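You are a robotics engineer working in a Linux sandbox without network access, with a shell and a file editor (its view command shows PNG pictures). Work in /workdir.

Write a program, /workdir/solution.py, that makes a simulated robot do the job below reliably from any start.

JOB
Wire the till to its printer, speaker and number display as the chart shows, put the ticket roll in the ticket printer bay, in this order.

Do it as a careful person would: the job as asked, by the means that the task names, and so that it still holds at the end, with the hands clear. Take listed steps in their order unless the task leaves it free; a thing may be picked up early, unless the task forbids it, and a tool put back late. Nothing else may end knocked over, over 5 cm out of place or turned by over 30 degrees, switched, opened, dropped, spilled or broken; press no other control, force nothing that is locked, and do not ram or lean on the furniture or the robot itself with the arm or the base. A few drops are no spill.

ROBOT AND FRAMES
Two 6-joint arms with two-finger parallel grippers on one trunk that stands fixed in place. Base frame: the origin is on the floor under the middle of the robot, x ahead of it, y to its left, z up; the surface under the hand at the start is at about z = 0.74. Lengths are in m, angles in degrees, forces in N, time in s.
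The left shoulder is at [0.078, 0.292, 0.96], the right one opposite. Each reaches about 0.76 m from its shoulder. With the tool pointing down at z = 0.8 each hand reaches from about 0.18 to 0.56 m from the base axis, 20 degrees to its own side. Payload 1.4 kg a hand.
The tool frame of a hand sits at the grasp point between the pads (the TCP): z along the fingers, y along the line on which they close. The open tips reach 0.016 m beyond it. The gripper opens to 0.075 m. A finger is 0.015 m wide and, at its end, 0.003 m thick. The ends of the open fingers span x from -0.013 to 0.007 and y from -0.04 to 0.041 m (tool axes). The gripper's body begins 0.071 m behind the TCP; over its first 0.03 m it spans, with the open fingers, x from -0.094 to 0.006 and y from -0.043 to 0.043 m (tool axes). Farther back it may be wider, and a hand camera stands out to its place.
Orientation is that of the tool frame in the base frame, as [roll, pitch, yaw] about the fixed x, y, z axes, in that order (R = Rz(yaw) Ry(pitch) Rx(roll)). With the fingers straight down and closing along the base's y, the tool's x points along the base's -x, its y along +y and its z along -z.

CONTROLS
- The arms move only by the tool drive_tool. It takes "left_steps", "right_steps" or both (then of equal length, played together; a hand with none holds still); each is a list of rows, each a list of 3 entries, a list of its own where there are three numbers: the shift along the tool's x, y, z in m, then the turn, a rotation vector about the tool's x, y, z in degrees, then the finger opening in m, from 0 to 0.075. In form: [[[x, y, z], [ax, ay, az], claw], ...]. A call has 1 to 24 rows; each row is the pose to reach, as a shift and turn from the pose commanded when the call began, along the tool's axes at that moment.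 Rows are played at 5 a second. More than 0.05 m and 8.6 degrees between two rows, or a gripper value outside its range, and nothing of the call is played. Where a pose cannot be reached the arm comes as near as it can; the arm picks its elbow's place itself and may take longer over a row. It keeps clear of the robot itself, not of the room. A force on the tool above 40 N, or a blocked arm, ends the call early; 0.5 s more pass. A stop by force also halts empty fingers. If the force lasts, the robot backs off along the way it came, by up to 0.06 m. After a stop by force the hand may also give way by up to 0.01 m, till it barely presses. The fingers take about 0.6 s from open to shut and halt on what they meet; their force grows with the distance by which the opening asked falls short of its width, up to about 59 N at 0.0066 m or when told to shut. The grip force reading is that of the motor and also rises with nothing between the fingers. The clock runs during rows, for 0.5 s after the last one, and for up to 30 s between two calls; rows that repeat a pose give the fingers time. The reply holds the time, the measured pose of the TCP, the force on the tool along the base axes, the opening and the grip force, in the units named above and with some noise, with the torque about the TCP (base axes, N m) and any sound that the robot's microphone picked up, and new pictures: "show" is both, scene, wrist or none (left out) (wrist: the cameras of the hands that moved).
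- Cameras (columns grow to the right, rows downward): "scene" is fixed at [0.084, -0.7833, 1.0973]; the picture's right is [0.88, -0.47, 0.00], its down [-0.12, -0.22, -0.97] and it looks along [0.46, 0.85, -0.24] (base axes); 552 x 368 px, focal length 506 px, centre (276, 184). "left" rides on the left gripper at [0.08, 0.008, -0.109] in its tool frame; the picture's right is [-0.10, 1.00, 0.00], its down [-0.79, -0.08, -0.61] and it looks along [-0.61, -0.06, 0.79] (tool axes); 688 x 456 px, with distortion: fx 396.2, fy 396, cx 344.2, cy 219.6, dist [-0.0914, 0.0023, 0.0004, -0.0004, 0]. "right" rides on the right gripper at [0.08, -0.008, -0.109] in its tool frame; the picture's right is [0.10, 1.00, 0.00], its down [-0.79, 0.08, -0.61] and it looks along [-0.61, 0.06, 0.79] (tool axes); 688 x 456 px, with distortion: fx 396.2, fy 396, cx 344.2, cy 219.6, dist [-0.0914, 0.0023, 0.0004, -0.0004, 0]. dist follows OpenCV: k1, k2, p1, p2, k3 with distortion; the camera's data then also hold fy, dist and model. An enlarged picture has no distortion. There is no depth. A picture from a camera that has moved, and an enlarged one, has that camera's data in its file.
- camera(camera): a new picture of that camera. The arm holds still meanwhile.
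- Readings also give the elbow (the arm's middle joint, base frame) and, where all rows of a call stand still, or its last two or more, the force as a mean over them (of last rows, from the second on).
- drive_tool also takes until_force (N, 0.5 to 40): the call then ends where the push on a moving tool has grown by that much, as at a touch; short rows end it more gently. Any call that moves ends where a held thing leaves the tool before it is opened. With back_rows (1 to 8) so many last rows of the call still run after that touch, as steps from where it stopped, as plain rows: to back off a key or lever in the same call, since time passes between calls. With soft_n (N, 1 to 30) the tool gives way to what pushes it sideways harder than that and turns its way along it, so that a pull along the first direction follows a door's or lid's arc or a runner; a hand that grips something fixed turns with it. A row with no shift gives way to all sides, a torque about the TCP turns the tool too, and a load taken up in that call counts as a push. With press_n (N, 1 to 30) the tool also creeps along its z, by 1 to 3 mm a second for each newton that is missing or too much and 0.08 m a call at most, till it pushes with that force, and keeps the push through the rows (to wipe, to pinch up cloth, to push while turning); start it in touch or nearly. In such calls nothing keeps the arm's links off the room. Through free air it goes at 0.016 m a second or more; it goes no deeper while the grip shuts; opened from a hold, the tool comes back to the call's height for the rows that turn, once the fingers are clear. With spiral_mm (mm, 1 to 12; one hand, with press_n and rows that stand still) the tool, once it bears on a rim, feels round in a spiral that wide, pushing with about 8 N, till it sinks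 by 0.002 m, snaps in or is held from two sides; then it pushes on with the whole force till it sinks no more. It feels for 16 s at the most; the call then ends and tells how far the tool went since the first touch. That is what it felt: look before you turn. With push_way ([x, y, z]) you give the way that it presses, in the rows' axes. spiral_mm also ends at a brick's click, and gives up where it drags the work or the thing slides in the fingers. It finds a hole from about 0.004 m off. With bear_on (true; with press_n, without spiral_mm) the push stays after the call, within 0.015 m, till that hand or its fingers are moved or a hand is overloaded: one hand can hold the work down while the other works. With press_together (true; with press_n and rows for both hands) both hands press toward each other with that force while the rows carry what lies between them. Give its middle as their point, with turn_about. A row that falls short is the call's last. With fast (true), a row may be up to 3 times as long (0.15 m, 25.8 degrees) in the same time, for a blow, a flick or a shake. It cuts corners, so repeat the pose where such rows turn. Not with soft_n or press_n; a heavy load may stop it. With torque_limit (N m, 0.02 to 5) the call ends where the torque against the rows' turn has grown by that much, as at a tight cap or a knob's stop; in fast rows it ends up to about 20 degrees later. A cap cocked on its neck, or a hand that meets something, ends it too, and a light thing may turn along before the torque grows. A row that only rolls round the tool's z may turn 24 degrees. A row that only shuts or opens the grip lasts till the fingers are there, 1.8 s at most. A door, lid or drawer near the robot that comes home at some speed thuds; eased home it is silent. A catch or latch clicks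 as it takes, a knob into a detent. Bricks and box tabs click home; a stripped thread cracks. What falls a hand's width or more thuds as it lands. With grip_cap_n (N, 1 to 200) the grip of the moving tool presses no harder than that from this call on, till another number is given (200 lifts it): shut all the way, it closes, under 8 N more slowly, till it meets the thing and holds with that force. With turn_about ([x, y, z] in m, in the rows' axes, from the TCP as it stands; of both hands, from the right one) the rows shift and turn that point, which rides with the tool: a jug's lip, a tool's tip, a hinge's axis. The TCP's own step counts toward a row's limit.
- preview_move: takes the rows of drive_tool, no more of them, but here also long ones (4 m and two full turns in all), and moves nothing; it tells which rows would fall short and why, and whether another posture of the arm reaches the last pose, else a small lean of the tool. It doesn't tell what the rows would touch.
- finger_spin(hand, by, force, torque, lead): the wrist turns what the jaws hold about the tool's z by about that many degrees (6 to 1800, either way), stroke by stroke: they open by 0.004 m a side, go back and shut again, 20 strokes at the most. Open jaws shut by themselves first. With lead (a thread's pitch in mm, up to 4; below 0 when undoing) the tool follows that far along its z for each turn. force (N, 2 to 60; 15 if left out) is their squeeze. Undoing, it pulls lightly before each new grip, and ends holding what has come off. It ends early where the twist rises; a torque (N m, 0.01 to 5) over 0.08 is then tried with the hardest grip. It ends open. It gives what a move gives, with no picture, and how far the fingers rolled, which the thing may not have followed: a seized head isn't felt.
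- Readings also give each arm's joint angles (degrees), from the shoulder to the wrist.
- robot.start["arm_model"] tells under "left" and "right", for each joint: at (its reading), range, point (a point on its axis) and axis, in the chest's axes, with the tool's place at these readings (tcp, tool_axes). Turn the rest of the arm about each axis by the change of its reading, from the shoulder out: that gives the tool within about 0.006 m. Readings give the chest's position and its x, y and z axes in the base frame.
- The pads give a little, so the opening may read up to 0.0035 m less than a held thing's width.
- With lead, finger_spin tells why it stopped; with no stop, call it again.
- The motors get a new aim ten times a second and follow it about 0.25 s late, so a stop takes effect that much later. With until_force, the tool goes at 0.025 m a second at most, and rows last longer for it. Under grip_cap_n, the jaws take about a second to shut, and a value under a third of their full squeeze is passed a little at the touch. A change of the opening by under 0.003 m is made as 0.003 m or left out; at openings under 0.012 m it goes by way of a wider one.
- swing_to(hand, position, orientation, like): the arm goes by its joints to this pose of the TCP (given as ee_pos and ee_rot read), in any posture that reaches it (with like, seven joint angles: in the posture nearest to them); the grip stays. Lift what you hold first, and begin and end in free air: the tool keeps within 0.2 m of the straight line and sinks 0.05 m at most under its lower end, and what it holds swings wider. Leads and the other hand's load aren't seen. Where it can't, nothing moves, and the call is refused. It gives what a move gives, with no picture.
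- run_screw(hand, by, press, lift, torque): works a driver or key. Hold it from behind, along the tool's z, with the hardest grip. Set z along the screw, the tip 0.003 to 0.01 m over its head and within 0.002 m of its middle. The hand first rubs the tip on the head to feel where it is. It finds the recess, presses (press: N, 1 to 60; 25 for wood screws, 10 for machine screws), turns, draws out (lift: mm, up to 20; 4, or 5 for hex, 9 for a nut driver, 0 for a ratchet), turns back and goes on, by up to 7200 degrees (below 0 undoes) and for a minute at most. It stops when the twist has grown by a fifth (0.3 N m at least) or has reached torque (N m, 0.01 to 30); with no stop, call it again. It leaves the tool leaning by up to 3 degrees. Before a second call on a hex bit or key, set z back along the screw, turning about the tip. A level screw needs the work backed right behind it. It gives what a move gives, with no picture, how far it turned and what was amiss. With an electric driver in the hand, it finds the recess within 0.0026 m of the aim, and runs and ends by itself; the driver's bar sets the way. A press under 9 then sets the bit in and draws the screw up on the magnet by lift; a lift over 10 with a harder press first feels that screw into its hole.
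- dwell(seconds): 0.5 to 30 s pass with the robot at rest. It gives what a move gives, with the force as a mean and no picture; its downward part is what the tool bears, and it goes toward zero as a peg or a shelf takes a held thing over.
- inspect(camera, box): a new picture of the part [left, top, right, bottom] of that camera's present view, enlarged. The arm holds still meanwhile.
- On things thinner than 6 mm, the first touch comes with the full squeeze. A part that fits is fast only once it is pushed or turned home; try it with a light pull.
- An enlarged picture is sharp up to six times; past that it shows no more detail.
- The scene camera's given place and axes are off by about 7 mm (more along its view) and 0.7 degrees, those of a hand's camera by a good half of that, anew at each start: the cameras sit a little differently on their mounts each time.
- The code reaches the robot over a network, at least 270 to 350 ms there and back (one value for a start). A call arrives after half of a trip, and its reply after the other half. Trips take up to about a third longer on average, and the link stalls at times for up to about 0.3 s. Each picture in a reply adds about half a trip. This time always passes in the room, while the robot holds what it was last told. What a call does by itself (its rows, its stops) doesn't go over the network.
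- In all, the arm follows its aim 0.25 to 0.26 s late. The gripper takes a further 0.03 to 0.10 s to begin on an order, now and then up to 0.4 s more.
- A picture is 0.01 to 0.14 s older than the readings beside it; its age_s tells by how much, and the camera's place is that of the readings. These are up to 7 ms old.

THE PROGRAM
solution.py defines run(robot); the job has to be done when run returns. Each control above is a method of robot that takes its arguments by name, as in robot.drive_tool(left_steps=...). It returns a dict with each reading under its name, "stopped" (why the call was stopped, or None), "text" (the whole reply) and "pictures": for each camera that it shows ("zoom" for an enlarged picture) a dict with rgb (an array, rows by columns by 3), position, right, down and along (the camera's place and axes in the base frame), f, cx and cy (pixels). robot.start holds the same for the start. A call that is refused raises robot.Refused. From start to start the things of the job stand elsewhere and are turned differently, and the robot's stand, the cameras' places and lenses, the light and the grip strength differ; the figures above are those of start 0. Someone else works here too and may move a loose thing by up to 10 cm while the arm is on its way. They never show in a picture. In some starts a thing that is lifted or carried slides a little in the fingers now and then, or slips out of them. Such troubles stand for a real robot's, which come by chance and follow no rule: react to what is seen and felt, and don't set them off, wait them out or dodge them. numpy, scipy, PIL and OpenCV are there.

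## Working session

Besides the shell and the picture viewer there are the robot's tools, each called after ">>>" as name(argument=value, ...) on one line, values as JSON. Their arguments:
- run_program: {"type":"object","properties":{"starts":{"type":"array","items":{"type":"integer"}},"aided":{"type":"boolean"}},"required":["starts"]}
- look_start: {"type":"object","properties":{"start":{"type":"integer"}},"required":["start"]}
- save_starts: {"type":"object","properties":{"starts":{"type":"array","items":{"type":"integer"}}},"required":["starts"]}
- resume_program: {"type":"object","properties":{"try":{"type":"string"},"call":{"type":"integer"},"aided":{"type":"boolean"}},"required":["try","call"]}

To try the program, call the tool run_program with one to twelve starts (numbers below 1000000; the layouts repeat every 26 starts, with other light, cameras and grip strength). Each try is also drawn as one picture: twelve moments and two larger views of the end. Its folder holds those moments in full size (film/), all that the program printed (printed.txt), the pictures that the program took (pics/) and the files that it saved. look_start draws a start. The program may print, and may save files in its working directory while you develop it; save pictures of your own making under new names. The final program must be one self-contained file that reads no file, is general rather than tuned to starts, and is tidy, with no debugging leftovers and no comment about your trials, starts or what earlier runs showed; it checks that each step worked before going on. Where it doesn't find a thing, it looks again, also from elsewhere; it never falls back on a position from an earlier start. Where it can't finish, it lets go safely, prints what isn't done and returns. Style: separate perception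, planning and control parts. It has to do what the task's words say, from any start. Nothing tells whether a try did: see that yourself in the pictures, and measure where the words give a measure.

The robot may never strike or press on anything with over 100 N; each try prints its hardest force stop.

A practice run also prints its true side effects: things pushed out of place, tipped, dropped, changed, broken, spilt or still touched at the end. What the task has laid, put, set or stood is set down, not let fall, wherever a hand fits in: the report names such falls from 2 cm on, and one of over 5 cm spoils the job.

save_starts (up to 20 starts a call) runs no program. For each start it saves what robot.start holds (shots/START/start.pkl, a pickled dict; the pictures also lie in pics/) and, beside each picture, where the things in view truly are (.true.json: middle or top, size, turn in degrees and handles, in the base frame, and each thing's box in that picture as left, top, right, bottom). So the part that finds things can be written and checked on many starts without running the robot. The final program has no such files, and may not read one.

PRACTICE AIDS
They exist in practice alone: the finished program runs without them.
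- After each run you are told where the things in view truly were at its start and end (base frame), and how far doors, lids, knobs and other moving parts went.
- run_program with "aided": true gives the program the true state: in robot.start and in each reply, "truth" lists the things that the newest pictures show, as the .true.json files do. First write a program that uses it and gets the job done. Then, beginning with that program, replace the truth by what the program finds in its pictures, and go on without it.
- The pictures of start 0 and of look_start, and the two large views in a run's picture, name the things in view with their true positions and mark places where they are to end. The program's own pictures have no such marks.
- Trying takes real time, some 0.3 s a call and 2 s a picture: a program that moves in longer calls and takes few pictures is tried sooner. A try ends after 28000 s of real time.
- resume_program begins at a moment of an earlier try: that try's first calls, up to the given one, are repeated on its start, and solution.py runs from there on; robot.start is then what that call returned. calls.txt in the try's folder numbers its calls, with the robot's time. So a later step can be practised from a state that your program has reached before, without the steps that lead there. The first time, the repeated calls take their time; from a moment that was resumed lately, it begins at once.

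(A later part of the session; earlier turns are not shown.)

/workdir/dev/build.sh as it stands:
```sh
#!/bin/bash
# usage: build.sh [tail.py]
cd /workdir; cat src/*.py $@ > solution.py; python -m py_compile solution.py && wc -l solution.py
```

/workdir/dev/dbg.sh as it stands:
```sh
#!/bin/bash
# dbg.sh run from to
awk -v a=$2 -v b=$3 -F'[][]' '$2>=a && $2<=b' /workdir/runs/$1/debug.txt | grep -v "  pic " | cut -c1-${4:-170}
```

>>> run_program(starts=[19,45,71,5,11,31])

```text
start 19: the program ran to its end; ended at 102 s after 68 calls; force stops 0; side effects: none; picture: runs/048_start19/film.png
truly, at the start (base frame, m): blue lead middle [0.36, 0.221, 0.743]; blue plug middle [0.397, 0.099, 0.746], turned -122.0 degrees; blue plug middle [0.486, 0.243, 0.746], turned -122.0 degrees; green lead middle [0.314, -0.049, 0.743]; green plug middle [0.396, 0.01, 0.746], turned -94.0 degrees; green plug middle [0.386, -0.12, 0.746], turned -94.0 degrees; red lead middle [0.256, -0.131, 0.74]; red plug middle [0.378, 0.046, 0.746], turned -88.0 degrees; red plug middle [0.391, -0.299, 0.746], turned -88.0 degrees; ticket roll middle [0.38, 0.4, 0.773], turned 80.0 degrees; ticket printer bay top [0.584, 0.31, 0.82], turned -90.0 degrees; roll holder middle [0.381, 0.4, 0.745], turned 80.0 degrees
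truly, at the end (base frame, m): blue lead middle [0.36, 0.221, 0.743]; blue plug middle [0.397, 0.099, 0.746], turned -122.0 degrees; blue plug middle [0.486, 0.243, 0.746], turned -122.0 degrees; green lead middle [0.314, -0.049, 0.743]; green plug middle [0.396, 0.01, 0.746], turned -94.0 degrees; green plug middle [0.386, -0.12, 0.746], turned -94.0 degrees; red lead middle [0.256, -0.131, 0.74]; red plug middle [0.378, 0.046, 0.746], turned -88.0 degrees; red plug middle [0.391, -0.299, 0.746], turned -88.0 degrees; ticket roll middle [0.588, 0.312, 0.849], turned 91.0 degrees; ticket printer bay top [0.584, 0.31, 0.82], turned -90.0 degrees; roll holder middle [0.38, 0.4, 0.745], turned 80.0 degrees
[28] DROP at 0.114
[28] Trying again, as dropped.
[68] The job is done.
[68] real time 165 cpu 18

start 45: the program ran to its end; ended at 183 s after 112 calls; force stops 0; side effects: none; picture: runs/048_start45/film.png
truly, at the start (base frame, m): blue lead middle [0.36, 0.221, 0.743]; blue plug middle [0.397, 0.099, 0.746], turned -122.0 degrees; blue plug middle [0.486, 0.243, 0.746], turned -122.0 degrees; green lead middle [0.314, -0.049, 0.743]; green plug middle [0.396, 0.01, 0.746], turned -94.0 degrees; green plug middle [0.386, -0.12, 0.746], turned -94.0 degrees; red lead middle [0.256, -0.131, 0.74]; red plug middle [0.378, 0.046, 0.746], turned -88.0 degrees; red plug middle [0.391, -0.299, 0.746], turned -88.0 degrees; ticket roll middle [0.38, 0.4, 0.773], turned 80.0 degrees; ticket printer bay top [0.584, 0.31, 0.82], turned -90.0 degrees; roll holder middle [0.381, 0.4, 0.745], turned 80.0 degrees; cream till middle [0.687, 0.049, 0.808], turned -87.0 degrees
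truly, at the end (base frame, m): blue lead middle [0.36, 0.221, 0.743]; blue plug middle [0.397, 0.099, 0.746], turned -122.0 degrees; blue plug middle [0.486, 0.243, 0.746], turned -122.0 degrees; green lead middle [0.314, -0.049, 0.743]; green plug middle [0.396, 0.01, 0.746], turned -94.0 degrees; green plug middle [0.386, -0.12, 0.746], turned -94.0 degrees; red lead middle [0.256, -0.131, 0.74]; red plug middle [0.378, 0.046, 0.746], turned -88.0 degrees; red plug middle [0.391, -0.299, 0.746], turned -88.0 degrees; ticket roll middle [0.583, 0.307, 0.849], turned -90.0 degrees; ticket printer bay top [0.584, 0.31, 0.82], turned -90.0 degrees; roll holder middle [0.381, 0.4, 0.745], turned 80.0 degrees
[34] DROP at 0.062
[34] Trying again, as dropped.
[57] Trying again, as the fingers did not close on the roll.
[112] The job is done.
[112] real time 284 cpu 26

start 71: the program ran to its end; ended at 116 s after 75 calls; force stops 0; side effects: none; picture: runs/048_start71/film.png
truly, at the start (base frame, m): blue lead middle [0.36, 0.221, 0.743]; blue plug middle [0.397, 0.099, 0.746], turned -122.0 degrees; blue plug middle [0.486, 0.243, 0.746], turned -122.0 degrees; green lead middle [0.314, -0.049, 0.743]; green plug middle [0.396, 0.01, 0.746], turned -94.0 degrees; green plug middle [0.386, -0.12, 0.746], turned -94.0 degrees; red lead middle [0.256, -0.131, 0.74]; red plug middle [0.378, 0.046, 0.746], turned -88.0 degrees; red plug middle [0.391, -0.299, 0.746], turned -88.0 degrees; ticket roll middle [0.38, 0.4, 0.773], turned 80.0 degrees; ticket printer bay top [0.584, 0.31, 0.82], turned -90.0 degrees; roll holder middle [0.381, 0.4, 0.745], turned 80.0 degrees
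truly, at the end (base frame, m): blue lead middle [0.36, 0.221, 0.743]; blue plug middle [0.397, 0.099, 0.746], turned -122.0 degrees; blue plug middle [0.486, 0.243, 0.746], turned -122.0 degrees; green lead middle [0.314, -0.049, 0.743]; green plug middle [0.396, 0.01, 0.746], turned -94.0 degrees; green plug middle [0.386, -0.12, 0.746], turned -94.0 degrees; red lead middle [0.256, -0.131, 0.74]; red plug middle [0.378, 0.046, 0.746], turned -88.0 degrees; red plug middle [0.391, -0.299, 0.746], turned -88.0 degrees; ticket roll middle [0.582, 0.31, 0.849], turned 90.0 degrees; ticket printer bay top [0.584, 0.31, 0.82], turned -90.0 degrees; roll holder middle [0.38, 0.4, 0.745], turned 80.0 degrees
[34] DROP at 0.110
[34] Trying again, as dropped.
[43] Trying again, as the roll is not before the fingers.
[75] The job is done.
[75] real time 175 cpu 20

start 5: the program ran to its end; ended at 137 s after 85 calls; force stops 0; side effects: none; picture: runs/048_start5/film.png
truly, at the start (base frame, m): blue lead middle [0.363, 0.193, 0.743]; blue plug middle [0.484, 0.153, 0.746], turned -66.0 degrees; blue plug middle [0.416, 0.309, 0.746], turned -66.0 degrees; green lead middle [0.363, 0.006, 0.743]; green plug middle [0.458, 0.041, 0.746], turned -110.0 degrees; green plug middle [0.415, -0.081, 0.746], turned -110.0 degrees; red lead middle [0.229, -0.079, 0.731]; red plug middle [0.341, 0.103, 0.746], turned -86.0 degrees; red plug middle [0.366, -0.241, 0.746], turned -86.0 degrees; ticket roll middle [0.437, 0.485, 0.773], turned 52.0 degrees; ticket printer bay top [0.584, 0.36, 0.82], turned -90.0 degrees; roll holder middle [0.437, 0.485, 0.745], turned 52.0 degrees
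truly, at the end (base frame, m): blue lead middle [0.363, 0.193, 0.743]; blue plug middle [0.484, 0.153, 0.746], turned -66.0 degrees; blue plug middle [0.416, 0.309, 0.746], turned -66.0 degrees; green lead middle [0.363, 0.006, 0.743]; green plug middle [0.458, 0.041, 0.746], turned -110.0 degrees; green plug middle [0.415, -0.081, 0.746], turned -110.0 degrees; red lead middle [0.229, -0.079, 0.731]; red plug middle [0.341, 0.103, 0.746], turned -86.0 degrees; red plug middle [0.366, -0.241, 0.746], turned -86.0 degrees; ticket roll middle [0.588, 0.36, 0.849], turned 90.0 degrees; ticket printer bay top [0.584, 0.36, 0.82], turned -90.0 degrees; roll holder middle [0.437, 0.484, 0.745], turned 52.0 degrees
[28] DROP at 0.085
[28] Trying again, as dropped.
[85] The job is done.
[85] real time 207 cpu 20

start 11: the program ran to its end; ended at 129 s after 80 calls; force stops 0; side effects: ticket rest was pushed out of place; picture: runs/048_start11/film.png
truly, at the start (base frame, m): blue lead middle [0.341, 0.206, 0.743]; blue plug middle [0.453, 0.144, 0.746], turned -77.0 degrees; blue plug middle [0.415, 0.31, 0.746], turned -77.0 degrees; green lead middle [0.343, -0.042, 0.743]; green plug middle [0.4, 0.042, 0.746], turned -74.0 degrees; green plug middle [0.436, -0.083, 0.746], turned -74.0 degrees; red lead middle [0.291, -0.051, 0.743]; red plug middle [0.386, 0.144, 0.747], turned -78.0 degrees; red plug middle [0.448, -0.198, 0.746], turned -80.0 degrees; ticket roll middle [0.554, 0.474, 0.773], turned -10.0 degrees; ticket printer bay top [0.584, 0.36, 0.82], turned -90.0 degrees; roll holder middle [0.554, 0.474, 0.745], turned -10.0 degrees; cream till middle [0.676, 0.109, 0.808], turned -88.0 degrees
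truly, at the end (base frame, m): blue lead middle [0.341, 0.206, 0.743]; blue plug middle [0.453, 0.144, 0.746], turned -77.0 degrees; blue plug middle [0.415, 0.31, 0.746], turned -77.0 degrees; green lead middle [0.343, -0.042, 0.743]; green plug middle [0.4, 0.042, 0.746], turned -74.0 degrees; green plug middle [0.436, -0.083, 0.746], turned -74.0 degrees; red lead middle [0.291, -0.051, 0.743]; red plug middle [0.386, 0.144, 0.747], turned -78.0 degrees; red plug middle [0.448, -0.198, 0.746], turned -80.0 degrees; ticket roll middle [0.588, 0.358, 0.849], turned -90.0 degrees; ticket printer bay top [0.584, 0.36, 0.82], turned -90.0 degrees; roll holder middle [0.399, 0.513, 0.745], turned -10.0 degrees
[28] DROP at 0.104
[28] Trying again, as dropped.
[80] The job is done.
[80] real time 210 cpu 21

start 31: the program ran to its end; ended at 142 s after 86 calls; force stops 0; side effects: none; picture: runs/048_start31/film.png
truly, at the start (base frame, m): blue lead middle [0.363, 0.193, 0.743]; blue plug middle [0.484, 0.153, 0.746], turned -66.0 degrees; blue plug middle [0.416, 0.309, 0.746], turned -66.0 degrees; green lead middle [0.363, 0.006, 0.743]; green plug middle [0.458, 0.041, 0.746], turned -110.0 degrees; green plug middle [0.415, -0.081, 0.746], turned -110.0 degrees; red lead middle [0.229, -0.079, 0.731]; red plug middle [0.341, 0.103, 0.746], turned -86.0 degrees; red plug middle [0.366, -0.241, 0.746], turned -86.0 degrees; ticket roll middle [0.437, 0.485, 0.773], turned 52.0 degrees; ticket printer bay top [0.584, 0.36, 0.82], turned -90.0 degrees; roll holder middle [0.437, 0.485, 0.745], turned 52.0 degrees; cream till middle [0.706, 0.115, 0.808], turned -85.0 degrees
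truly, at the end (base frame, m): blue lead middle [0.363, 0.193, 0.743]; blue plug middle [0.484, 0.153, 0.746], turned -66.0 degrees; blue plug middle [0.416, 0.309, 0.746], turned -66.0 degrees; green lead middle [0.363, 0.006, 0.743]; green plug middle [0.458, 0.041, 0.746], turned -110.0 degrees; green plug middle [0.415, -0.081, 0.746], turned -110.0 degrees; red lead middle [0.229, -0.079, 0.731]; red plug middle [0.341, 0.103, 0.746], turned -86.0 degrees; red plug middle [0.366, -0.241, 0.746], turned -86.0 degrees; ticket roll middle [0.588, 0.361, 0.849], turned 90.0 degrees; ticket printer bay top [0.584, 0.36, 0.82], turned -90.0 degrees; roll holder middle [0.438, 0.485, 0.745], turned 52.0 degrees
[30] DROP at 0.088
[30] Trying again, as dropped.
[86] The job is done.
[86] real time 227 cpu 19
```

```bash
cd /workdir; dev/dbg.sh 048_start11 28 80 170 | head -50; ls runs/048_start11/*.jpg | tr '\n' ' '
```

```text
[28]    ! ['heard: thud'] None
[28] >>> DROP at 0.104
[28] >>> Trying again, as dropped.
[33]   roll_on_table ('(675,485,771.7,h8)', 'lean 0', array([ 80.6, 116.9, -77.3])) [98. 98. 79. 24.] []
[34] ROLL PICK (675,485,771.7,h8) lean 0 side tilt 53
[37]   roll near (676,485,772.8,h8) [ 1.2  0.1  1.1  0.3  0.  -0.1] [92.5 91.5] []
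[39]   roll near (678,483,772.6,h8) [ 1.2 -2.6 -0.2  0.2 -0.  -0. ] [62.  64.2] []
[41]   roll near (677,482,772.8,h8) [-0.5 -0.4  0.2  0.1 -0.  -0.5] [86.3 86.3] []
[46]   bay False [0. 0. 0. 0. 0. 0.]
[46]   held roll [ 4.7 -0.   4.4] 2 0.72 (593,498,876.4,h178) []
[49]   bay True [ 1.2 -2.5  0.9 -0.  -0.1 -0.1]
[49]   held roll [ 0.5  0.  -0.2] 2 0.99 (593,369,882.0,h178) []
[49]   roll at [-3.1  2.7 33. ] held [ 7.2  0.  24.9] w 0.044 f [4.4, 0.7, -1.0] tilt 34
[51]   bay False [0. 0. 0. 0. 0. 0.]
[51]   held roll [-0.1  0.  -0. ] 2 0.97 (596,367,885.2,h178) []
[51]   roll at [-0.2  0.9 36.2] held [ 7.1  0.  24.9] w 0.044 f [-3.2, 0.5, -0.8] tilt 35
[52]   roll at [ 5.   0.6 19.3] held [ 7.1  0.  24.9] w 0.044 f [0.9, 0.1, 5.8] tilt 36
[54]   bay True [ 0.2 -0.7  0.5  0.  -0.1 -0.1]
[54]   held roll [-0.1  0.  -0.1] 2 0.99 (595,368,881.7,h178) []
[54]   roll at [-1.   1.9 32.7] held [ 7.   0.  24.8] w 0.044 f [-2.1, -0.8, -2.0] tilt 34
[56]   bay True [ 0.2 -0.6  0.2 -0.  -0.   0. ]
[56]   held roll [-0.1  0.   0.1] 2 0.99 (595,366,882.7,h178) []
[56]   roll at [-1.3  1.4 33.7] held [ 6.9  0.  24.9] w 0.044 f [1.8, 0.7, -1.5] tilt 34
[58]   bay True [ 0.3 -0.5  0.5  0.  -0.1  0. ]
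[58]   held roll [0.2 0.  0.1] 2 0.99 (594,366,883.4,h178) []
[58]   roll at [-1.8  1.3 34.4] held [ 7.1  0.  25.1] w 0.044 f [-0.1, 0.8, -1.6] tilt 35
[59]   roll at [ 5.4  0.9 19.2] held [ 7.1  0.  25.1] w 0.044 f [-0.9, 0.9, 4.2] tilt 36
[61]   bay True [-0.1  1.6  0.2  0.  -0.   0.1]
[61]   held roll [0.4 0.  0.1] 2 0.99 (593,366,880.8,h178) []
[61]   roll at [-3.1  1.  31.8] held [ 7.5  0.  25.2] w 0.044 f [3.2, 0.8, -1.1] tilt 34
[63]   bay False [0. 0. 0. 0. 0. 0.]
[63]   held roll [-0.5  0.  -0.1] 2 0.98 (596,368,884.5,h178) []
[63]   roll at [-0.2  2.2 35.5] held [ 7.   0.  25.1] w 0.044 f [-2.7, -0.8, -1.0] tilt 35
[64]   roll at [ 4.9  4.2 19. ] held [ 7.   0.  25.1] w 0.044 f [2.1, -0.2, 6.9] tilt 36
[66]   bay True [ 0.7 -1.7  0.5 -0.  -0.1 -0.1]
[66]   held roll [-0.   0.  -0.2] 2 0.99 (594,363,880.6,h178) []
[66]   roll at [-2.2 -1.7 31.6] held [ 7.   0.  24.9] w 0.044 f [-0.2, -0.2, -2.1] tilt 34
[68]   bay False [0. 0. 0. 0. 0. 0.]
[68]   held roll [ 0.2  0.  -0.2] 2 1.00 (596,361,884.6,h178) []
[68]   roll at [-0.1 -3.  35.6] held [ 7.2  0.  24.7] w 0.044 f [-2.3, 1.0, -1.8] tilt 35
[69]   roll at [-2.4 -3.7 12.5] held [ 7.2  0.  24.7] w 0.044 f [-5.4, 0.0, -0.2] tilt 34
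[70]   roll at [ 1.8 -3.7  1.3] held [ 7.2  0.  24.7] w 0.044 f [-0.8, 0.4, 5.2] tilt 35
[75]   roll_on_table None [] []
[75]   roll_on_printer ('(593,364,853.0,h2)', 'lean 0', array([-2.8,  0.5,  4. ])) [100. 100. 100. 100. 100. 100.  13.  53.   0.  57.   0.  26.] []
[78]   roll_on_table None [] []
[78]   roll_on_printer ('(593,364,853.3,h1)', 'lean 0', array([-2.8,  0.2,  4.3])) [100. 100. 100. 100. 100. 100.  30.  49.  54.  41.  58.  28.] []
[80] >>> The job is done.
[80] >>> real time 210 cpu 21
runs/048_start11/v0000.jpg runs/048_start11/v0003.jpg runs/048_start11/v0006.jpg runs/048_start11/v0009.jpg runs/048_start11/v0012.jpg runs/048_start11/v0016.jpg runs/048_start11/v0018.jpg runs/048_start11/v0020.jpg runs/048_start11/v0025.jpg runs/048_start11/v0033.jpg runs/048_start11/v0037.jpg runs/048_start11/v0039.jpg runs/048_start11/v0041.jpg runs/048_start11/v0046.jpg runs/048_start11/v0049.jpg runs/048_start11/v0051.jpg runs/048_start11/v0054.jpg runs/048_start11/v0056.jpg runs/048_start11/v0058.jpg runs/048_start11/v0061.jpg runs/048_start11/v0063.jpg runs/048_start11/v0066.jpg runs/048_start11/v0068.jpg runs/048_start11/v0075.jpg runs/048_start11/v0078.jpg 
```

View /workdir/runs/048_start11/film.png

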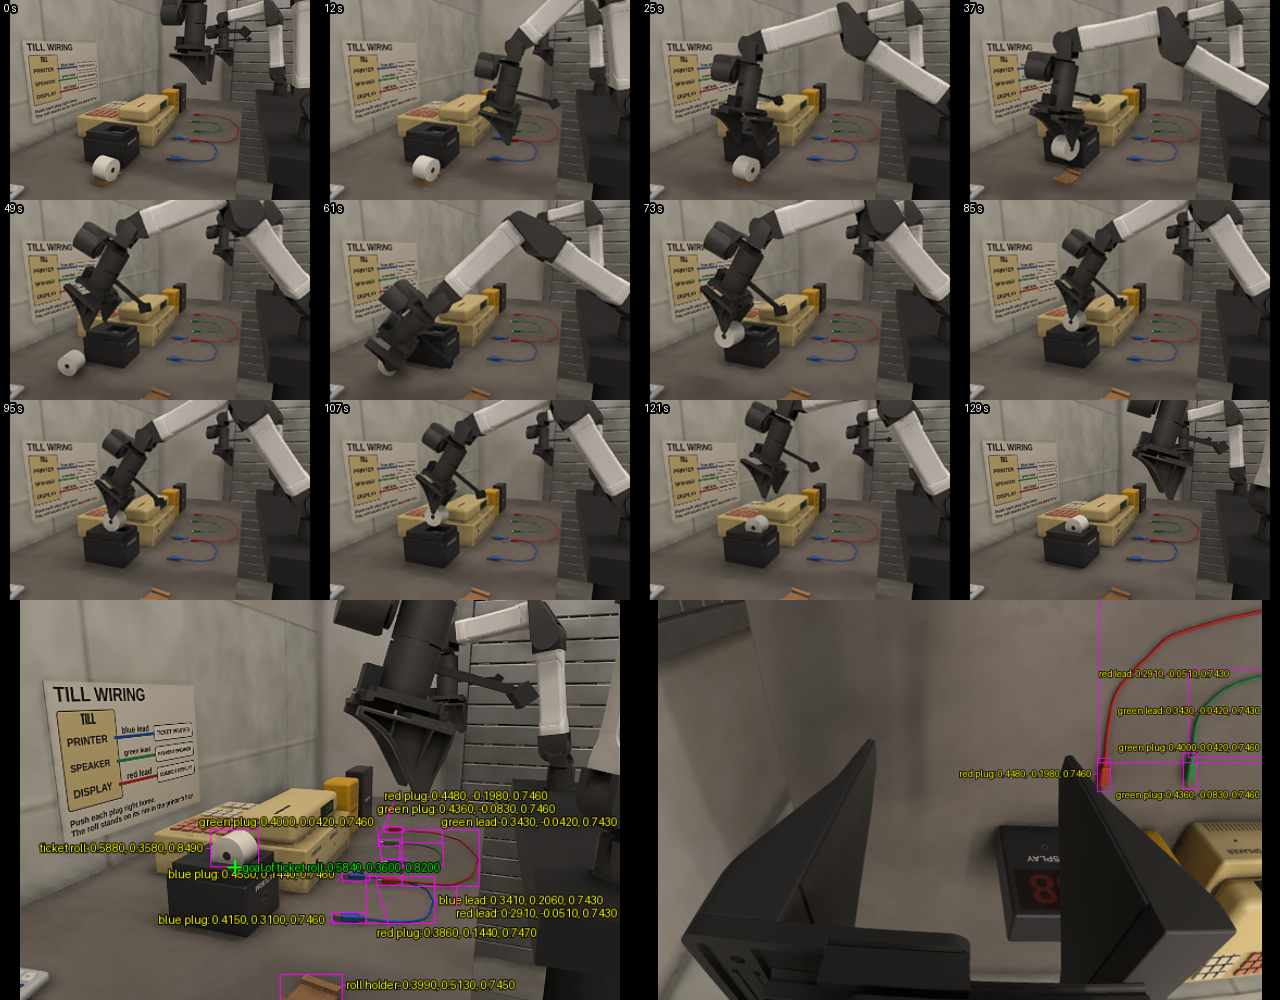

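```bash
cd /workdir; dev/build.sh; python dev/lint.py; rm -rf keep/src_049; cp -r src keep/src_049; cp solution.py keep/final_049.py; grep -nE "open\(|pickle|truth|debug|TODO|start[0-9]" solution.py | head; grep -n "print(" solution.py
```

```text
2343 solution.py
longish match_area 33
longish find_row 33
undefined set()
2206:        print(f"Going on, though {trouble}.")
2273:                    print(f"Plugged {port}.")
2279:                print(f"Trying again, as {trouble}.")
2327:                print(f"Trying again, as {trouble}.")
2343:    print(f"Not done: {', '.join(undone)}." if undone else "The job is done.")
```

>>> run_program(starts=[1038,1039,1040,1041,1042,1043,1044,1045,1046,1047,1048,1049])

```text
start 1038: the program ran to its end; ended at 524 s after 363 calls; force stops 0; side effects: none; picture: runs/049_start1038/film.png
truly, at the start (base frame, m): blue lead middle [0.339, 0.394, 0.743]; blue plug middle [0.443, 0.32, 0.746], turned -84.0 degrees; blue plug middle [0.425, 0.489, 0.746], turned -84.0 degrees; green lead middle [0.368, 0.073, 0.743]; green plug middle [0.436, 0.148, 0.746], turned -82.0 degrees; green plug middle [0.455, 0.02, 0.746], turned -82.0 degrees; red lead middle [0.283, 0.035, 0.742]; red plug middle [0.335, 0.243, 0.746], turned -68.0 degrees; red plug middle [0.467, -0.076, 0.746], turned -67.0 degrees; ticket roll middle [0.478, 0.389, 0.773], turned 151.0 degrees; ticket printer bay top [0.584, 0.46, 0.82], turned -90.0 degrees; roll holder middle [0.478, 0.39, 0.745], turned 151.0 degrees
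truly, at the end (base frame, m): blue lead middle [0.431, 0.375, 0.766]; blue plug middle [0.524, 0.29, 0.785], turned -90.0 degrees; blue plug middle [0.524, 0.46, 0.785], turned -90.0 degrees; green lead middle [0.447, 0.035, 0.777]; green plug middle [0.524, 0.1, 0.785], turned -90.0 degrees; green plug middle [0.524, -0.03, 0.785], turned -90.0 degrees; red lead middle [0.396, 0.006, 0.757]; red plug middle [0.522, 0.18, 0.785], turned -90.0 degrees; red plug middle [0.522, -0.165, 0.785], turned -90.0 degrees; ticket roll middle [0.584, 0.463, 0.849], turned 90.0 degrees; ticket printer bay top [0.584, 0.46, 0.82], turned -90.0 degrees; roll holder middle [0.478, 0.39, 0.745], turned 151.0 degrees
Plugged the blue lead into the till.
Plugged the blue lead into the printer.
Plugged the green lead into the speaker.
Plugged the green lead into the till.
Plugged the red lead into the display.
Plugged the red lead into the till.
The job is done.

start 1039: the program ran to its end; ended at 594 s after 422 calls; force stops 0; side effects: none; picture: runs/049_start1039/film.png
truly, at the start (base frame, m): blue lead middle [0.295, 0.197, 0.743]; blue plug middle [0.413, 0.131, 0.746], turned -74.0 degrees; blue plug middle [0.365, 0.294, 0.746], turned -74.0 degrees; green lead middle [0.217, 0.062, 0.744]; green plug middle [0.297, 0.124, 0.746], turned -92.0 degrees; green plug middle [0.293, -0.006, 0.746], turned -92.0 degrees; red lead middle [0.25, -0.148, 0.742]; red plug middle [0.336, 0.049, 0.746], turned -77.0 degrees; red plug middle [0.415, -0.287, 0.746], turned -77.0 degrees; ticket roll middle [0.475, 0.546, 0.773], turned 58.0 degrees; ticket printer bay top [0.534, 0.36, 0.82], turned -90.0 degrees; roll holder middle [0.475, 0.546,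 0.745], turned 58.0 degrees; cream till middle [0.641, 0.091, 0.808], turned -96.0 degrees
truly, at the end (base frame, m): blue lead middle [0.383, 0.293, 0.766]; blue plug middle [0.478, 0.198, 0.785], turned -96.0 degrees; blue plug middle [0.474, 0.36, 0.785], turned -90.0 degrees; green lead middle [0.392, -0.06, 0.777]; green plug middle [0.459, 0.009, 0.785], turned -96.0 degrees; green plug middle [0.474, -0.13, 0.785], turned -90.0 degrees; red lead middle [0.347, -0.083, 0.757]; red plug middle [0.465, 0.089, 0.785], turned -96.0 degrees; red plug middle [0.472, -0.265, 0.785], turned -90.0 degrees; ticket roll middle [0.534, 0.359, 0.849], turned 90.0 degrees; ticket printer bay top [0.534, 0.36, 0.82], turned -90.0 degrees; roll holder middle [0.475, 0.546, 0.745], turned 58.0 degrees
Plugged the blue lead into the printer.
Plugged the blue lead into the till.
Plugged the green lead into the speaker.
Plugged the green lead into the till.
Plugged the red lead into the till.
Plugged the red lead into the display.
The job is done.

start 1040: the program ran to its end; ended at 513 s after 347 calls; force stops 0; side effects: none; picture: runs/049_start1040/film.png
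truly, at the start (base frame, m): blue lead middle [0.355, 0.242, 0.743]; blue plug middle [0.43, 0.139, 0.746], turned -102.0 degrees; blue plug middle [0.465, 0.305, 0.746], turned -102.0 degrees; green lead middle [0.318, -0.036, 0.744]; green plug middle [0.416, -0.01, 0.746], turned -115.0 degrees; green plug middle [0.361, -0.127, 0.746], turned -114.0 degrees; red lead middle [0.335, -0.114, 0.743]; red plug middle [0.448, 0.067, 0.746], turned -86.0 degrees; red plug middle [0.48, -0.275, 0.746], turned -87.0 degrees; ticket roll middle [0.442, 0.464, 0.773], turned -27.0 degrees; ticket printer bay top [0.584, 0.31, 0.82], turned -90.0 degrees; roll holder middle [0.442, 0.464, 0.745], turned -27.0 degrees
truly, at the end (base frame, m): blue lead middle [0.422, 0.227, 0.767]; blue plug middle [0.506, 0.144, 0.785], turned -85.0 degrees; blue plug middle [0.523, 0.31, 0.785], turned -90.0 degrees; green lead middle [0.448, -0.113, 0.772]; green plug middle [0.525, -0.045, 0.785], turned -85.0 degrees; green plug middle [0.524, -0.18, 0.785], turned -90.0 degrees; red lead middle [0.412, -0.176, 0.762]; red plug middle [0.515, 0.034, 0.785], turned -85.0 degrees; red plug middle [0.522, -0.315, 0.785], turned -90.0 degrees; ticket roll middle [0.585, 0.31, 0.849], turned -90.0 degrees; ticket printer bay top [0.584, 0.31, 0.82], turned -90.0 degrees; roll holder middle [0.443, 0.463, 0.745], turned -27.0 degrees
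Plugged the blue lead into the printer.
Plugged the blue lead into the till.
Plugged the green lead into the speaker.
Plugged the green lead into the till.
Plugged the red lead into the display.
Plugged the red lead into the till.
The job is done.

start 1041: the program ran to its end; ended at 519 s after 370 calls; force stops 0; side effects: none; picture: runs/049_start1041/film.png
truly, at the start (base frame, m): blue lead middle [0.395, 0.258, 0.743]; blue plug middle [0.465, 0.151, 0.746], turned -105.0 degrees; blue plug middle [0.509, 0.316, 0.746], turned -105.0 degrees; green lead middle [0.353, -0.106, 0.743]; green plug middle [0.425, -0.034, 0.746], turned -85.0 degrees; green plug middle [0.437, -0.163, 0.746], turned -85.0 degrees; red lead middle [0.213, -0.141, 0.72]; red plug middle [0.344, 0.022, 0.746], turned -94.0 degrees; red plug middle [0.322, -0.321, 0.747], turned -93.0 degrees; ticket roll middle [0.495, 0.435, 0.773], turned 15.0 degrees; roll holder middle [0.495, 0.435, 0.745], turned 15.0 degrees
truly, at the end (base frame, m): blue lead middle [0.42, 0.122, 0.768]; blue plug middle [0.499, 0.032, 0.785], turned -85.0 degrees; blue plug middle [0.524, 0.21, 0.785], turned -90.0 degrees; green lead middle [0.442, -0.222, 0.777]; green plug middle [0.516, -0.157, 0.785], turned -85.0 degrees; green plug middle [0.524, -0.28, 0.785], turned -90.0 degrees; red lead middle [0.386, -0.254, 0.757]; red plug middle [0.506, -0.077, 0.785], turned -85.0 degrees; red plug middle [0.522, -0.415, 0.785], turned -90.0 degrees; ticket roll middle [0.585, 0.211, 0.849], turned -91.0 degrees; ticket printer bay top [0.584, 0.21, 0.82], turned -90.0 degrees; roll holder middle [0.496, 0.435, 0.745], turned 15.0 degrees
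Plugged the blue lead into the till.
Plugged the blue lead into the printer.
Plugged the green lead into the speaker.
Plugged the green lead into the till.
Plugged the red lead into the display.
Plugged the red lead into the till.
The job is done.

start 1042: the program ran to its end; ended at 550 s after 358 calls; force stops 0; side effects: none; picture: runs/049_start1042/film.png
truly, at the start (base frame, m): blue lead middle [0.3, 0.289, 0.743]; blue plug middle [0.378, 0.188, 0.746], turned -100.0 degrees; blue plug middle [0.409, 0.355, 0.746], turned -101.0 degrees; green lead middle [0.334, -0.162, 0.743]; green plug middle [0.372, -0.068, 0.746], turned -62.0 degrees; green plug middle [0.433, -0.183, 0.746], turned -62.0 degrees; red lead middle [0.28, -0.154, 0.742]; red plug middle [0.399, 0.025, 0.746], turned -87.0 degrees; red plug middle [0.417, -0.32, 0.746], turned -87.0 degrees; ticket roll middle [0.448, 0.442, 0.773], turned 132.0 degrees; ticket printer bay top [0.534, 0.31, 0.82], turned -90.0 degrees; roll holder middle [0.449, 0.442, 0.745], turned 132.0 degrees; cream till middle [0.642, 0.038, 0.808], turned -96.0 degrees
truly, at the end (base frame, m): blue lead middle [0.383, 0.23, 0.766]; blue plug middle [0.48, 0.146, 0.785], turned -96.0 degrees; blue plug middle [0.473, 0.31, 0.785], turned -90.0 degrees; green lead middle [0.392, -0.111, 0.778]; green plug middle [0.46, -0.043, 0.785], turned -96.0 degrees; green plug middle [0.474, -0.18, 0.785], turned -90.0 degrees; red lead middle [0.347, -0.134, 0.757]; red plug middle [0.467, 0.037, 0.785], turned -96.0 degrees; red plug middle [0.472, -0.315, 0.785], turned -90.0 degrees; ticket roll middle [0.535, 0.311, 0.849], turned 90.0 degrees; ticket printer bay top [0.534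, 0.31, 0.82], turned -90.0 degrees; roll holder middle [0.448, 0.443, 0.745], turned 132.0 degrees
Plugged the blue lead into the till.
Plugged the blue lead into the printer.
Plugged the green lead into the till.
Plugged the green lead into the speaker.
Plugged the red lead into the till.
Plugged the red lead into the display.
The job is done.

start 1043: the program ran to its end; ended at 520 s after 351 calls; force stops 0; side effects: none; picture: runs/049_start1043/film.png
truly, at the start (base frame, m): blue lead middle [0.308, -0.029, 0.743]; blue plug middle [0.394, -0.124, 0.746], turned -96.0 degrees; blue plug middle [0.412, 0.045, 0.746], turned -96.0 degrees; green lead middle [0.314, -0.271, 0.743]; green plug middle [0.351, -0.176, 0.746], turned -61.0 degrees; green plug middle [0.412, -0.293, 0.746], turned -62.0 degrees; red lead middle [0.265, -0.351, 0.742]; red plug middle [0.423, -0.205, 0.746], turned -97.0 degrees; red plug middle [0.36, -0.543, 0.746], turned -100.0 degrees; ticket roll middle [0.332, 0.216, 0.773], turned -68.0 degrees; ticket printer bay top [0.534, 0.06, 0.82], turned -90.0 degrees; roll holder middle [0.331, 0.216, 0.745], turned -68.0 degrees; cream till middle [0.647, -0.198, 0.808], turned -92.0 degrees
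truly, at the end (base frame, m): blue lead middle [0.382, -0.021, 0.766]; blue plug middle [0.478, -0.102, 0.785], turned -92.0 degrees; blue plug middle [0.474, 0.06, 0.785], turned -90.0 degrees; green lead middle [0.397, -0.36, 0.777]; green plug middle [0.472, -0.292, 0.785], turned -92.0 degrees; green plug middle [0.474, -0.43, 0.785], turned -90.0 degrees; red lead middle [0.348, -0.385, 0.757]; red plug middle [0.472, -0.212, 0.785], turned -92.0 degrees; red plug middle [0.472, -0.565, 0.785], turned -90.0 degrees; ticket roll middle [0.534, 0.058, 0.849], turned -91.0 degrees; ticket printer bay top [0.534, 0.06, 0.82], turned -90.0 degrees; roll holder middle [0.331, 0.216, 0.745], turned -68.0 degrees; cream till middle [0.647, -0.198, 0.808], turned -92.0 degrees
Plugged the blue lead into the printer.
Plugged the blue lead into the till.
Plugged the green lead into the speaker.
Plugged the green lead into the till.
Plugged the red lead into the till.
Plugged the red lead into the display.
The job is done.

start 1044: the program ran to its end; ended at 517 s after 352 calls; force stops 0; side effects: none; picture: runs/049_start1044/film.png
truly, at the start (base frame, m): blue lead middle [0.331, 0.229, 0.743]; blue plug middle [0.417, 0.134, 0.746], turned -96.0 degrees; blue plug middle [0.436, 0.303, 0.746], turned -96.0 degrees; green lead middle [0.338, -0.155, 0.743]; green plug middle [0.399, -0.074, 0.746], turned -77.0 degrees; green plug middle [0.428, -0.201, 0.746], turned -77.0 degrees; red lead middle [0.294, -0.169, 0.742]; red plug middle [0.43, -0.002, 0.746], turned -93.0 degrees; red plug middle [0.415, -0.347, 0.746], turned -93.0 degrees; ticket roll middle [0.441, 0.448, 0.773], turned -103.0 degrees; ticket printer bay top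 [0.534, 0.26, 0.82], turned -90.0 degrees; roll holder middle [0.441, 0.448, 0.745], turned -103.0 degrees
truly, at the end (base frame, m): blue lead middle [0.397, 0.17, 0.767]; blue plug middle [0.504, 0.085, 0.785], turned -94.0 degrees; blue plug middle [0.473, 0.26, 0.785], turned -90.0 degrees; green lead middle [0.405, -0.163, 0.777]; green plug middle [0.49, -0.105, 0.785], turned -94.0 degrees; green plug middle [0.474, -0.23, 0.785], turned -90.0 degrees; red lead middle [0.357, -0.19, 0.757]; red plug middle [0.494, -0.025, 0.785], turned -95.0 degrees; red plug middle [0.472, -0.365, 0.785], turned -90.0 degrees; ticket roll middle [0.535, 0.26, 0.849], turned -90.0 degrees; ticket printer bay top [0.534, 0.26, 0.82], turned -90.0 degrees; roll holder middle [0.441, 0.447, 0.745], turned -103.0 degrees
Plugged the blue lead into the till.
Plugged the blue lead into the printer.
Plugged the green lead into the speaker.
Plugged the green lead into the till.
Plugged the red lead into the display.
Plugged the red lead into the till.
The job is done.

start 1045: the program ran to its end; ended at 525 s after 363 calls; force stops 0; side effects: none; picture: runs/049_start1045/film.png
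truly, at the start (base frame, m): blue lead middle [0.363, 0.193, 0.743]; blue plug middle [0.484, 0.153, 0.746], turned -66.0 degrees; blue plug middle [0.416, 0.309, 0.746], turned -66.0 degrees; green lead middle [0.363, 0.006, 0.743]; green plug middle [0.458, 0.041, 0.746], turned -110.0 degrees; green plug middle [0.415, -0.081, 0.746], turned -110.0 degrees; red lead middle [0.229, -0.079, 0.731]; red plug middle [0.341, 0.103, 0.746], turned -86.0 degrees; red plug middle [0.366, -0.241, 0.746], turned -86.0 degrees; ticket roll middle [0.437, 0.485, 0.773], turned 52.0 degrees; roll holder middle [0.437, 0.485, 0.745], turned 52.0 degrees
truly, at the end (base frame, m): blue lead middle [0.433, 0.27, 0.767]; blue plug middle [0.526, 0.188, 0.785], turned -85.0 degrees; blue plug middle [0.523, 0.36, 0.785], turned -90.0 degrees; green lead middle [0.457, -0.065, 0.777]; green plug middle [0.544, -0.001, 0.785], turned -85.0 degrees; green plug middle [0.524, -0.13, 0.785], turned -90.0 degrees; red lead middle [0.401, -0.098, 0.757]; red plug middle [0.534, 0.078, 0.785], turned -85.0 degrees; red plug middle [0.522, -0.265, 0.785], turned -90.0 degrees; ticket roll middle [0.585, 0.359, 0.849], turned 91.0 degrees; ticket printer bay top [0.584, 0.36, 0.82], turned -90.0 degrees; roll holder middle [0.437, 0.485, 0.745], turned 52.0 degrees
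Plugged the blue lead into the printer.
Plugged the blue lead into the till.
Plugged the green lead into the speaker.
Plugged the green lead into the till.
Plugged the red lead into the display.
Plugged the red lead into the till.
The job is done.

start 1046: the program ran to its end; ended at 493 s after 341 calls; force stops 0; side effects: none; picture: runs/049_start1046/film.png
truly, at the start (base frame, m): blue lead middle [0.358, 0.087, 0.743]; blue plug middle [0.419, -0.025, 0.746], turned -110.0 degrees; blue plug middle [0.476, 0.135, 0.746], turned -110.0 degrees; green lead middle [0.336, -0.154, 0.743]; green plug middle [0.436, -0.137, 0.746], turned -121.0 degrees; green plug middle [0.369, -0.249, 0.746], turned -121.0 degrees; red lead middle [0.302, -0.231, 0.742]; red plug middle [0.452, -0.078, 0.746], turned -98.0 degrees; red plug middle [0.406, -0.42, 0.746], turned -98.0 degrees; ticket roll middle [0.489, 0.343, 0.773], turned 85.0 degrees; ticket printer bay top [0.584, 0.21, 0.82], turned -90.0 degrees; roll holder middle [0.49, 0.343, 0.745], turned 85.0 degrees; cream till middle [0.674, -0.049, 0.808], turned -88.0 degrees
truly, at the end (base frame, m): blue lead middle [0.419, 0.125, 0.767]; blue plug middle [0.499, 0.035, 0.785], turned -88.0 degrees; blue plug middle [0.524, 0.21, 0.785], turned -90.0 degrees; green lead middle [0.437, -0.221, 0.777]; green plug middle [0.505, -0.154, 0.785], turned -88.0 degrees; green plug middle [0.524, -0.28, 0.785], turned -90.0 degrees; red lead middle [0.384, -0.246, 0.757]; red plug middle [0.501, -0.075, 0.785], turned -88.0 degrees; red plug middle [0.522, -0.415, 0.785], turned -91.0 degrees; ticket roll middle [0.585, 0.21, 0.849], turned 90.0 degrees; ticket printer bay top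 [0.584, 0.21, 0.82], turned -90.0 degrees; roll holder middle [0.49, 0.343, 0.745], turned 85.0 degrees
Plugged the blue lead into the printer.
Plugged the blue lead into the till.
Plugged the green lead into the till.
Plugged the green lead into the speaker.
Plugged the red lead into the till.
Plugged the red lead into the display.
The job is done.

start 1047: the program ran to its end; ended at 484 s after 343 calls; force stops 0; side effects: none; picture: runs/049_start1047/film.png
truly, at the start (base frame, m): blue lead middle [0.285, 0.135, 0.743]; blue plug middle [0.355, 0.028, 0.746], turned -105.0 degrees; blue plug middle [0.399, 0.192, 0.746], turned -105.0 degrees; green lead middle [0.275, -0.25, 0.743]; green plug middle [0.325, -0.162, 0.746], turned -70.0 degrees; green plug middle [0.37, -0.284, 0.746], turned -70.0 degrees; red lead middle [0.281, -0.271, 0.742]; red plug middle [0.418, -0.106, 0.746], turned -93.0 degrees; red plug middle [0.4, -0.45, 0.746], turned -93.0 degrees; ticket roll middle [0.501, 0.416, 0.773], turned 102.0 degrees; ticket printer bay top [0.534, 0.16, 0.82], turned -90.0 degrees; roll holder middle [0.502, 0.416, 0.745], turned 102.0 degrees; cream till middle [0.643, -0.121, 0.808], turned -97.0 degrees
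truly, at the end (base frame, m): blue lead middle [0.385, 0.077, 0.766]; blue plug middle [0.483, -0.011, 0.785], turned -97.0 degrees; blue plug middle [0.473, 0.16, 0.785], turned -90.0 degrees; green lead middle [0.391, -0.263, 0.778]; green plug middle [0.46, -0.199, 0.785], turned -97.0 degrees; green plug middle [0.474, -0.33, 0.785], turned -90.0 degrees; red lead middle [0.345, -0.29, 0.757]; red plug middle [0.467, -0.12, 0.785], turned -97.0 degrees; red plug middle [0.472, -0.465, 0.785], turned -90.0 degrees; ticket roll middle [0.536, 0.159, 0.849], turned 90.0 degrees; ticket printer bay top [0.534, 0.16, 0.82], turned -90.0 degrees; roll holder middle [0.502, 0.416, 0.745], turned 102.0 degrees
Plugged the blue lead into the till.
Plugged the blue lead into the printer.
Plugged the green lead into the speaker.
Plugged the green lead into the till.
Plugged the red lead into the display.
Plugged the red lead into the till.
The job is done.

start 1048: the program ran to its end; ended at 579 s after 393 calls; force stops 0; side effects: none; picture: runs/049_start1048/film.png
truly, at the start (base frame, m): blue lead middle [0.34, 0.32, 0.743]; blue plug middle [0.442, 0.244, 0.746], turned -85.0 degrees; blue plug middle [0.427, 0.413, 0.746], turned -85.0 degrees; green lead middle [0.38, -0.064, 0.743]; green plug middle [0.444, 0.014, 0.746], turned -80.0 degrees; green plug middle [0.468, -0.114, 0.746], turned -80.0 degrees; red lead middle [0.299, -0.069, 0.742]; red plug middle [0.404, 0.118, 0.746], turned -83.0 degrees; red plug middle [0.449, -0.224, 0.746], turned -83.0 degrees; ticket roll middle [0.445, 0.479, 0.773], turned 158.0 degrees; ticket printer bay top [0.584, 0.36, 0.82], turned -90.0 degrees; roll holder middle [0.445,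 0.48, 0.745], turned 158.0 degrees
truly, at the end (base frame, m): blue lead middle [0.418, 0.278, 0.767]; blue plug middle [0.497, 0.19, 0.785], turned -89.0 degrees; blue plug middle [0.524, 0.36, 0.785], turned -90.0 degrees; green lead middle [0.436, -0.07, 0.777]; green plug middle [0.501, -0.001, 0.785], turned -89.0 degrees; green plug middle [0.524, -0.13, 0.785], turned -90.0 degrees; red lead middle [0.383, -0.098, 0.757]; red plug middle [0.497, 0.079, 0.785], turned -89.0 degrees; red plug middle [0.522, -0.265, 0.785], turned -90.0 degrees; ticket roll middle [0.584, 0.359, 0.849], turned 90.0 degrees; ticket printer bay top [0.584, 0.36, 0.82], turned -90.0 degrees; roll holder middle [0.445, 0.48, 0.745], turned 158.0 degrees
Plugged the blue lead into the till.
Plugged the blue lead into the printer.
Plugged the green lead into the speaker.
Plugged the green lead into the till.
Plugged the red lead into the display.
Plugged the red lead into the till.
The job is done.

start 1049: the program ran to its end; ended at 489 s after 354 calls; force stops 0; side effects: none; picture: runs/049_start1049/film.png
truly, at the start (base frame, m): blue lead middle [0.356, 0.072, 0.743]; blue plug middle [0.471, 0.017, 0.746], turned -74.0 degrees; blue plug middle [0.424, 0.18, 0.746], turned -74.0 degrees; green lead middle [0.363, -0.203, 0.743]; green plug middle [0.43, -0.128, 0.746], turned -82.0 degrees; green plug middle [0.449, -0.257, 0.746], turned -82.0 degrees; red lead middle [0.299, -0.21, 0.742]; red plug middle [0.411, -0.026, 0.746], turned -85.0 degrees; red plug middle [0.443, -0.369, 0.746], turned -85.0 degrees; ticket roll middle [0.449, 0.293, 0.773], turned 7.0 degrees; ticket printer bay top [0.584, 0.21, 0.82], turned -90.0 degrees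; roll holder middle [0.449, 0.293, 0.745], turned 7.0 degrees
truly, at the end (base frame, m): blue lead middle [0.422, 0.129, 0.767]; blue plug middle [0.508, 0.045, 0.785], turned -87.0 degrees; blue plug middle [0.524, 0.21, 0.785], turned -90.0 degrees; green lead middle [0.443, -0.214, 0.777]; green plug middle [0.517, -0.144, 0.785], turned -87.0 degrees; green plug middle [0.524, -0.28, 0.785], turned -90.0 degrees; red lead middle [0.391, -0.244, 0.757]; red plug middle [0.511, -0.064, 0.785], turned -87.0 degrees; red plug middle [0.522, -0.415, 0.785], turned -90.0 degrees; ticket roll middle [0.586, 0.207, 0.849], turned 90.0 degrees; ticket printer bay top [0.584, 0.21, 0.82], turned -90.0 degrees; roll holder middle [0.448, 0.293, 0.745], turned 7.0 degrees
Plugged the blue lead into the printer.
Plugged the blue lead into the till.
Plugged the green lead into the speaker.
Plugged the green lead into the till.
Plugged the red lead into the display.
Plugged the red lead into the till.
The job is done.
```

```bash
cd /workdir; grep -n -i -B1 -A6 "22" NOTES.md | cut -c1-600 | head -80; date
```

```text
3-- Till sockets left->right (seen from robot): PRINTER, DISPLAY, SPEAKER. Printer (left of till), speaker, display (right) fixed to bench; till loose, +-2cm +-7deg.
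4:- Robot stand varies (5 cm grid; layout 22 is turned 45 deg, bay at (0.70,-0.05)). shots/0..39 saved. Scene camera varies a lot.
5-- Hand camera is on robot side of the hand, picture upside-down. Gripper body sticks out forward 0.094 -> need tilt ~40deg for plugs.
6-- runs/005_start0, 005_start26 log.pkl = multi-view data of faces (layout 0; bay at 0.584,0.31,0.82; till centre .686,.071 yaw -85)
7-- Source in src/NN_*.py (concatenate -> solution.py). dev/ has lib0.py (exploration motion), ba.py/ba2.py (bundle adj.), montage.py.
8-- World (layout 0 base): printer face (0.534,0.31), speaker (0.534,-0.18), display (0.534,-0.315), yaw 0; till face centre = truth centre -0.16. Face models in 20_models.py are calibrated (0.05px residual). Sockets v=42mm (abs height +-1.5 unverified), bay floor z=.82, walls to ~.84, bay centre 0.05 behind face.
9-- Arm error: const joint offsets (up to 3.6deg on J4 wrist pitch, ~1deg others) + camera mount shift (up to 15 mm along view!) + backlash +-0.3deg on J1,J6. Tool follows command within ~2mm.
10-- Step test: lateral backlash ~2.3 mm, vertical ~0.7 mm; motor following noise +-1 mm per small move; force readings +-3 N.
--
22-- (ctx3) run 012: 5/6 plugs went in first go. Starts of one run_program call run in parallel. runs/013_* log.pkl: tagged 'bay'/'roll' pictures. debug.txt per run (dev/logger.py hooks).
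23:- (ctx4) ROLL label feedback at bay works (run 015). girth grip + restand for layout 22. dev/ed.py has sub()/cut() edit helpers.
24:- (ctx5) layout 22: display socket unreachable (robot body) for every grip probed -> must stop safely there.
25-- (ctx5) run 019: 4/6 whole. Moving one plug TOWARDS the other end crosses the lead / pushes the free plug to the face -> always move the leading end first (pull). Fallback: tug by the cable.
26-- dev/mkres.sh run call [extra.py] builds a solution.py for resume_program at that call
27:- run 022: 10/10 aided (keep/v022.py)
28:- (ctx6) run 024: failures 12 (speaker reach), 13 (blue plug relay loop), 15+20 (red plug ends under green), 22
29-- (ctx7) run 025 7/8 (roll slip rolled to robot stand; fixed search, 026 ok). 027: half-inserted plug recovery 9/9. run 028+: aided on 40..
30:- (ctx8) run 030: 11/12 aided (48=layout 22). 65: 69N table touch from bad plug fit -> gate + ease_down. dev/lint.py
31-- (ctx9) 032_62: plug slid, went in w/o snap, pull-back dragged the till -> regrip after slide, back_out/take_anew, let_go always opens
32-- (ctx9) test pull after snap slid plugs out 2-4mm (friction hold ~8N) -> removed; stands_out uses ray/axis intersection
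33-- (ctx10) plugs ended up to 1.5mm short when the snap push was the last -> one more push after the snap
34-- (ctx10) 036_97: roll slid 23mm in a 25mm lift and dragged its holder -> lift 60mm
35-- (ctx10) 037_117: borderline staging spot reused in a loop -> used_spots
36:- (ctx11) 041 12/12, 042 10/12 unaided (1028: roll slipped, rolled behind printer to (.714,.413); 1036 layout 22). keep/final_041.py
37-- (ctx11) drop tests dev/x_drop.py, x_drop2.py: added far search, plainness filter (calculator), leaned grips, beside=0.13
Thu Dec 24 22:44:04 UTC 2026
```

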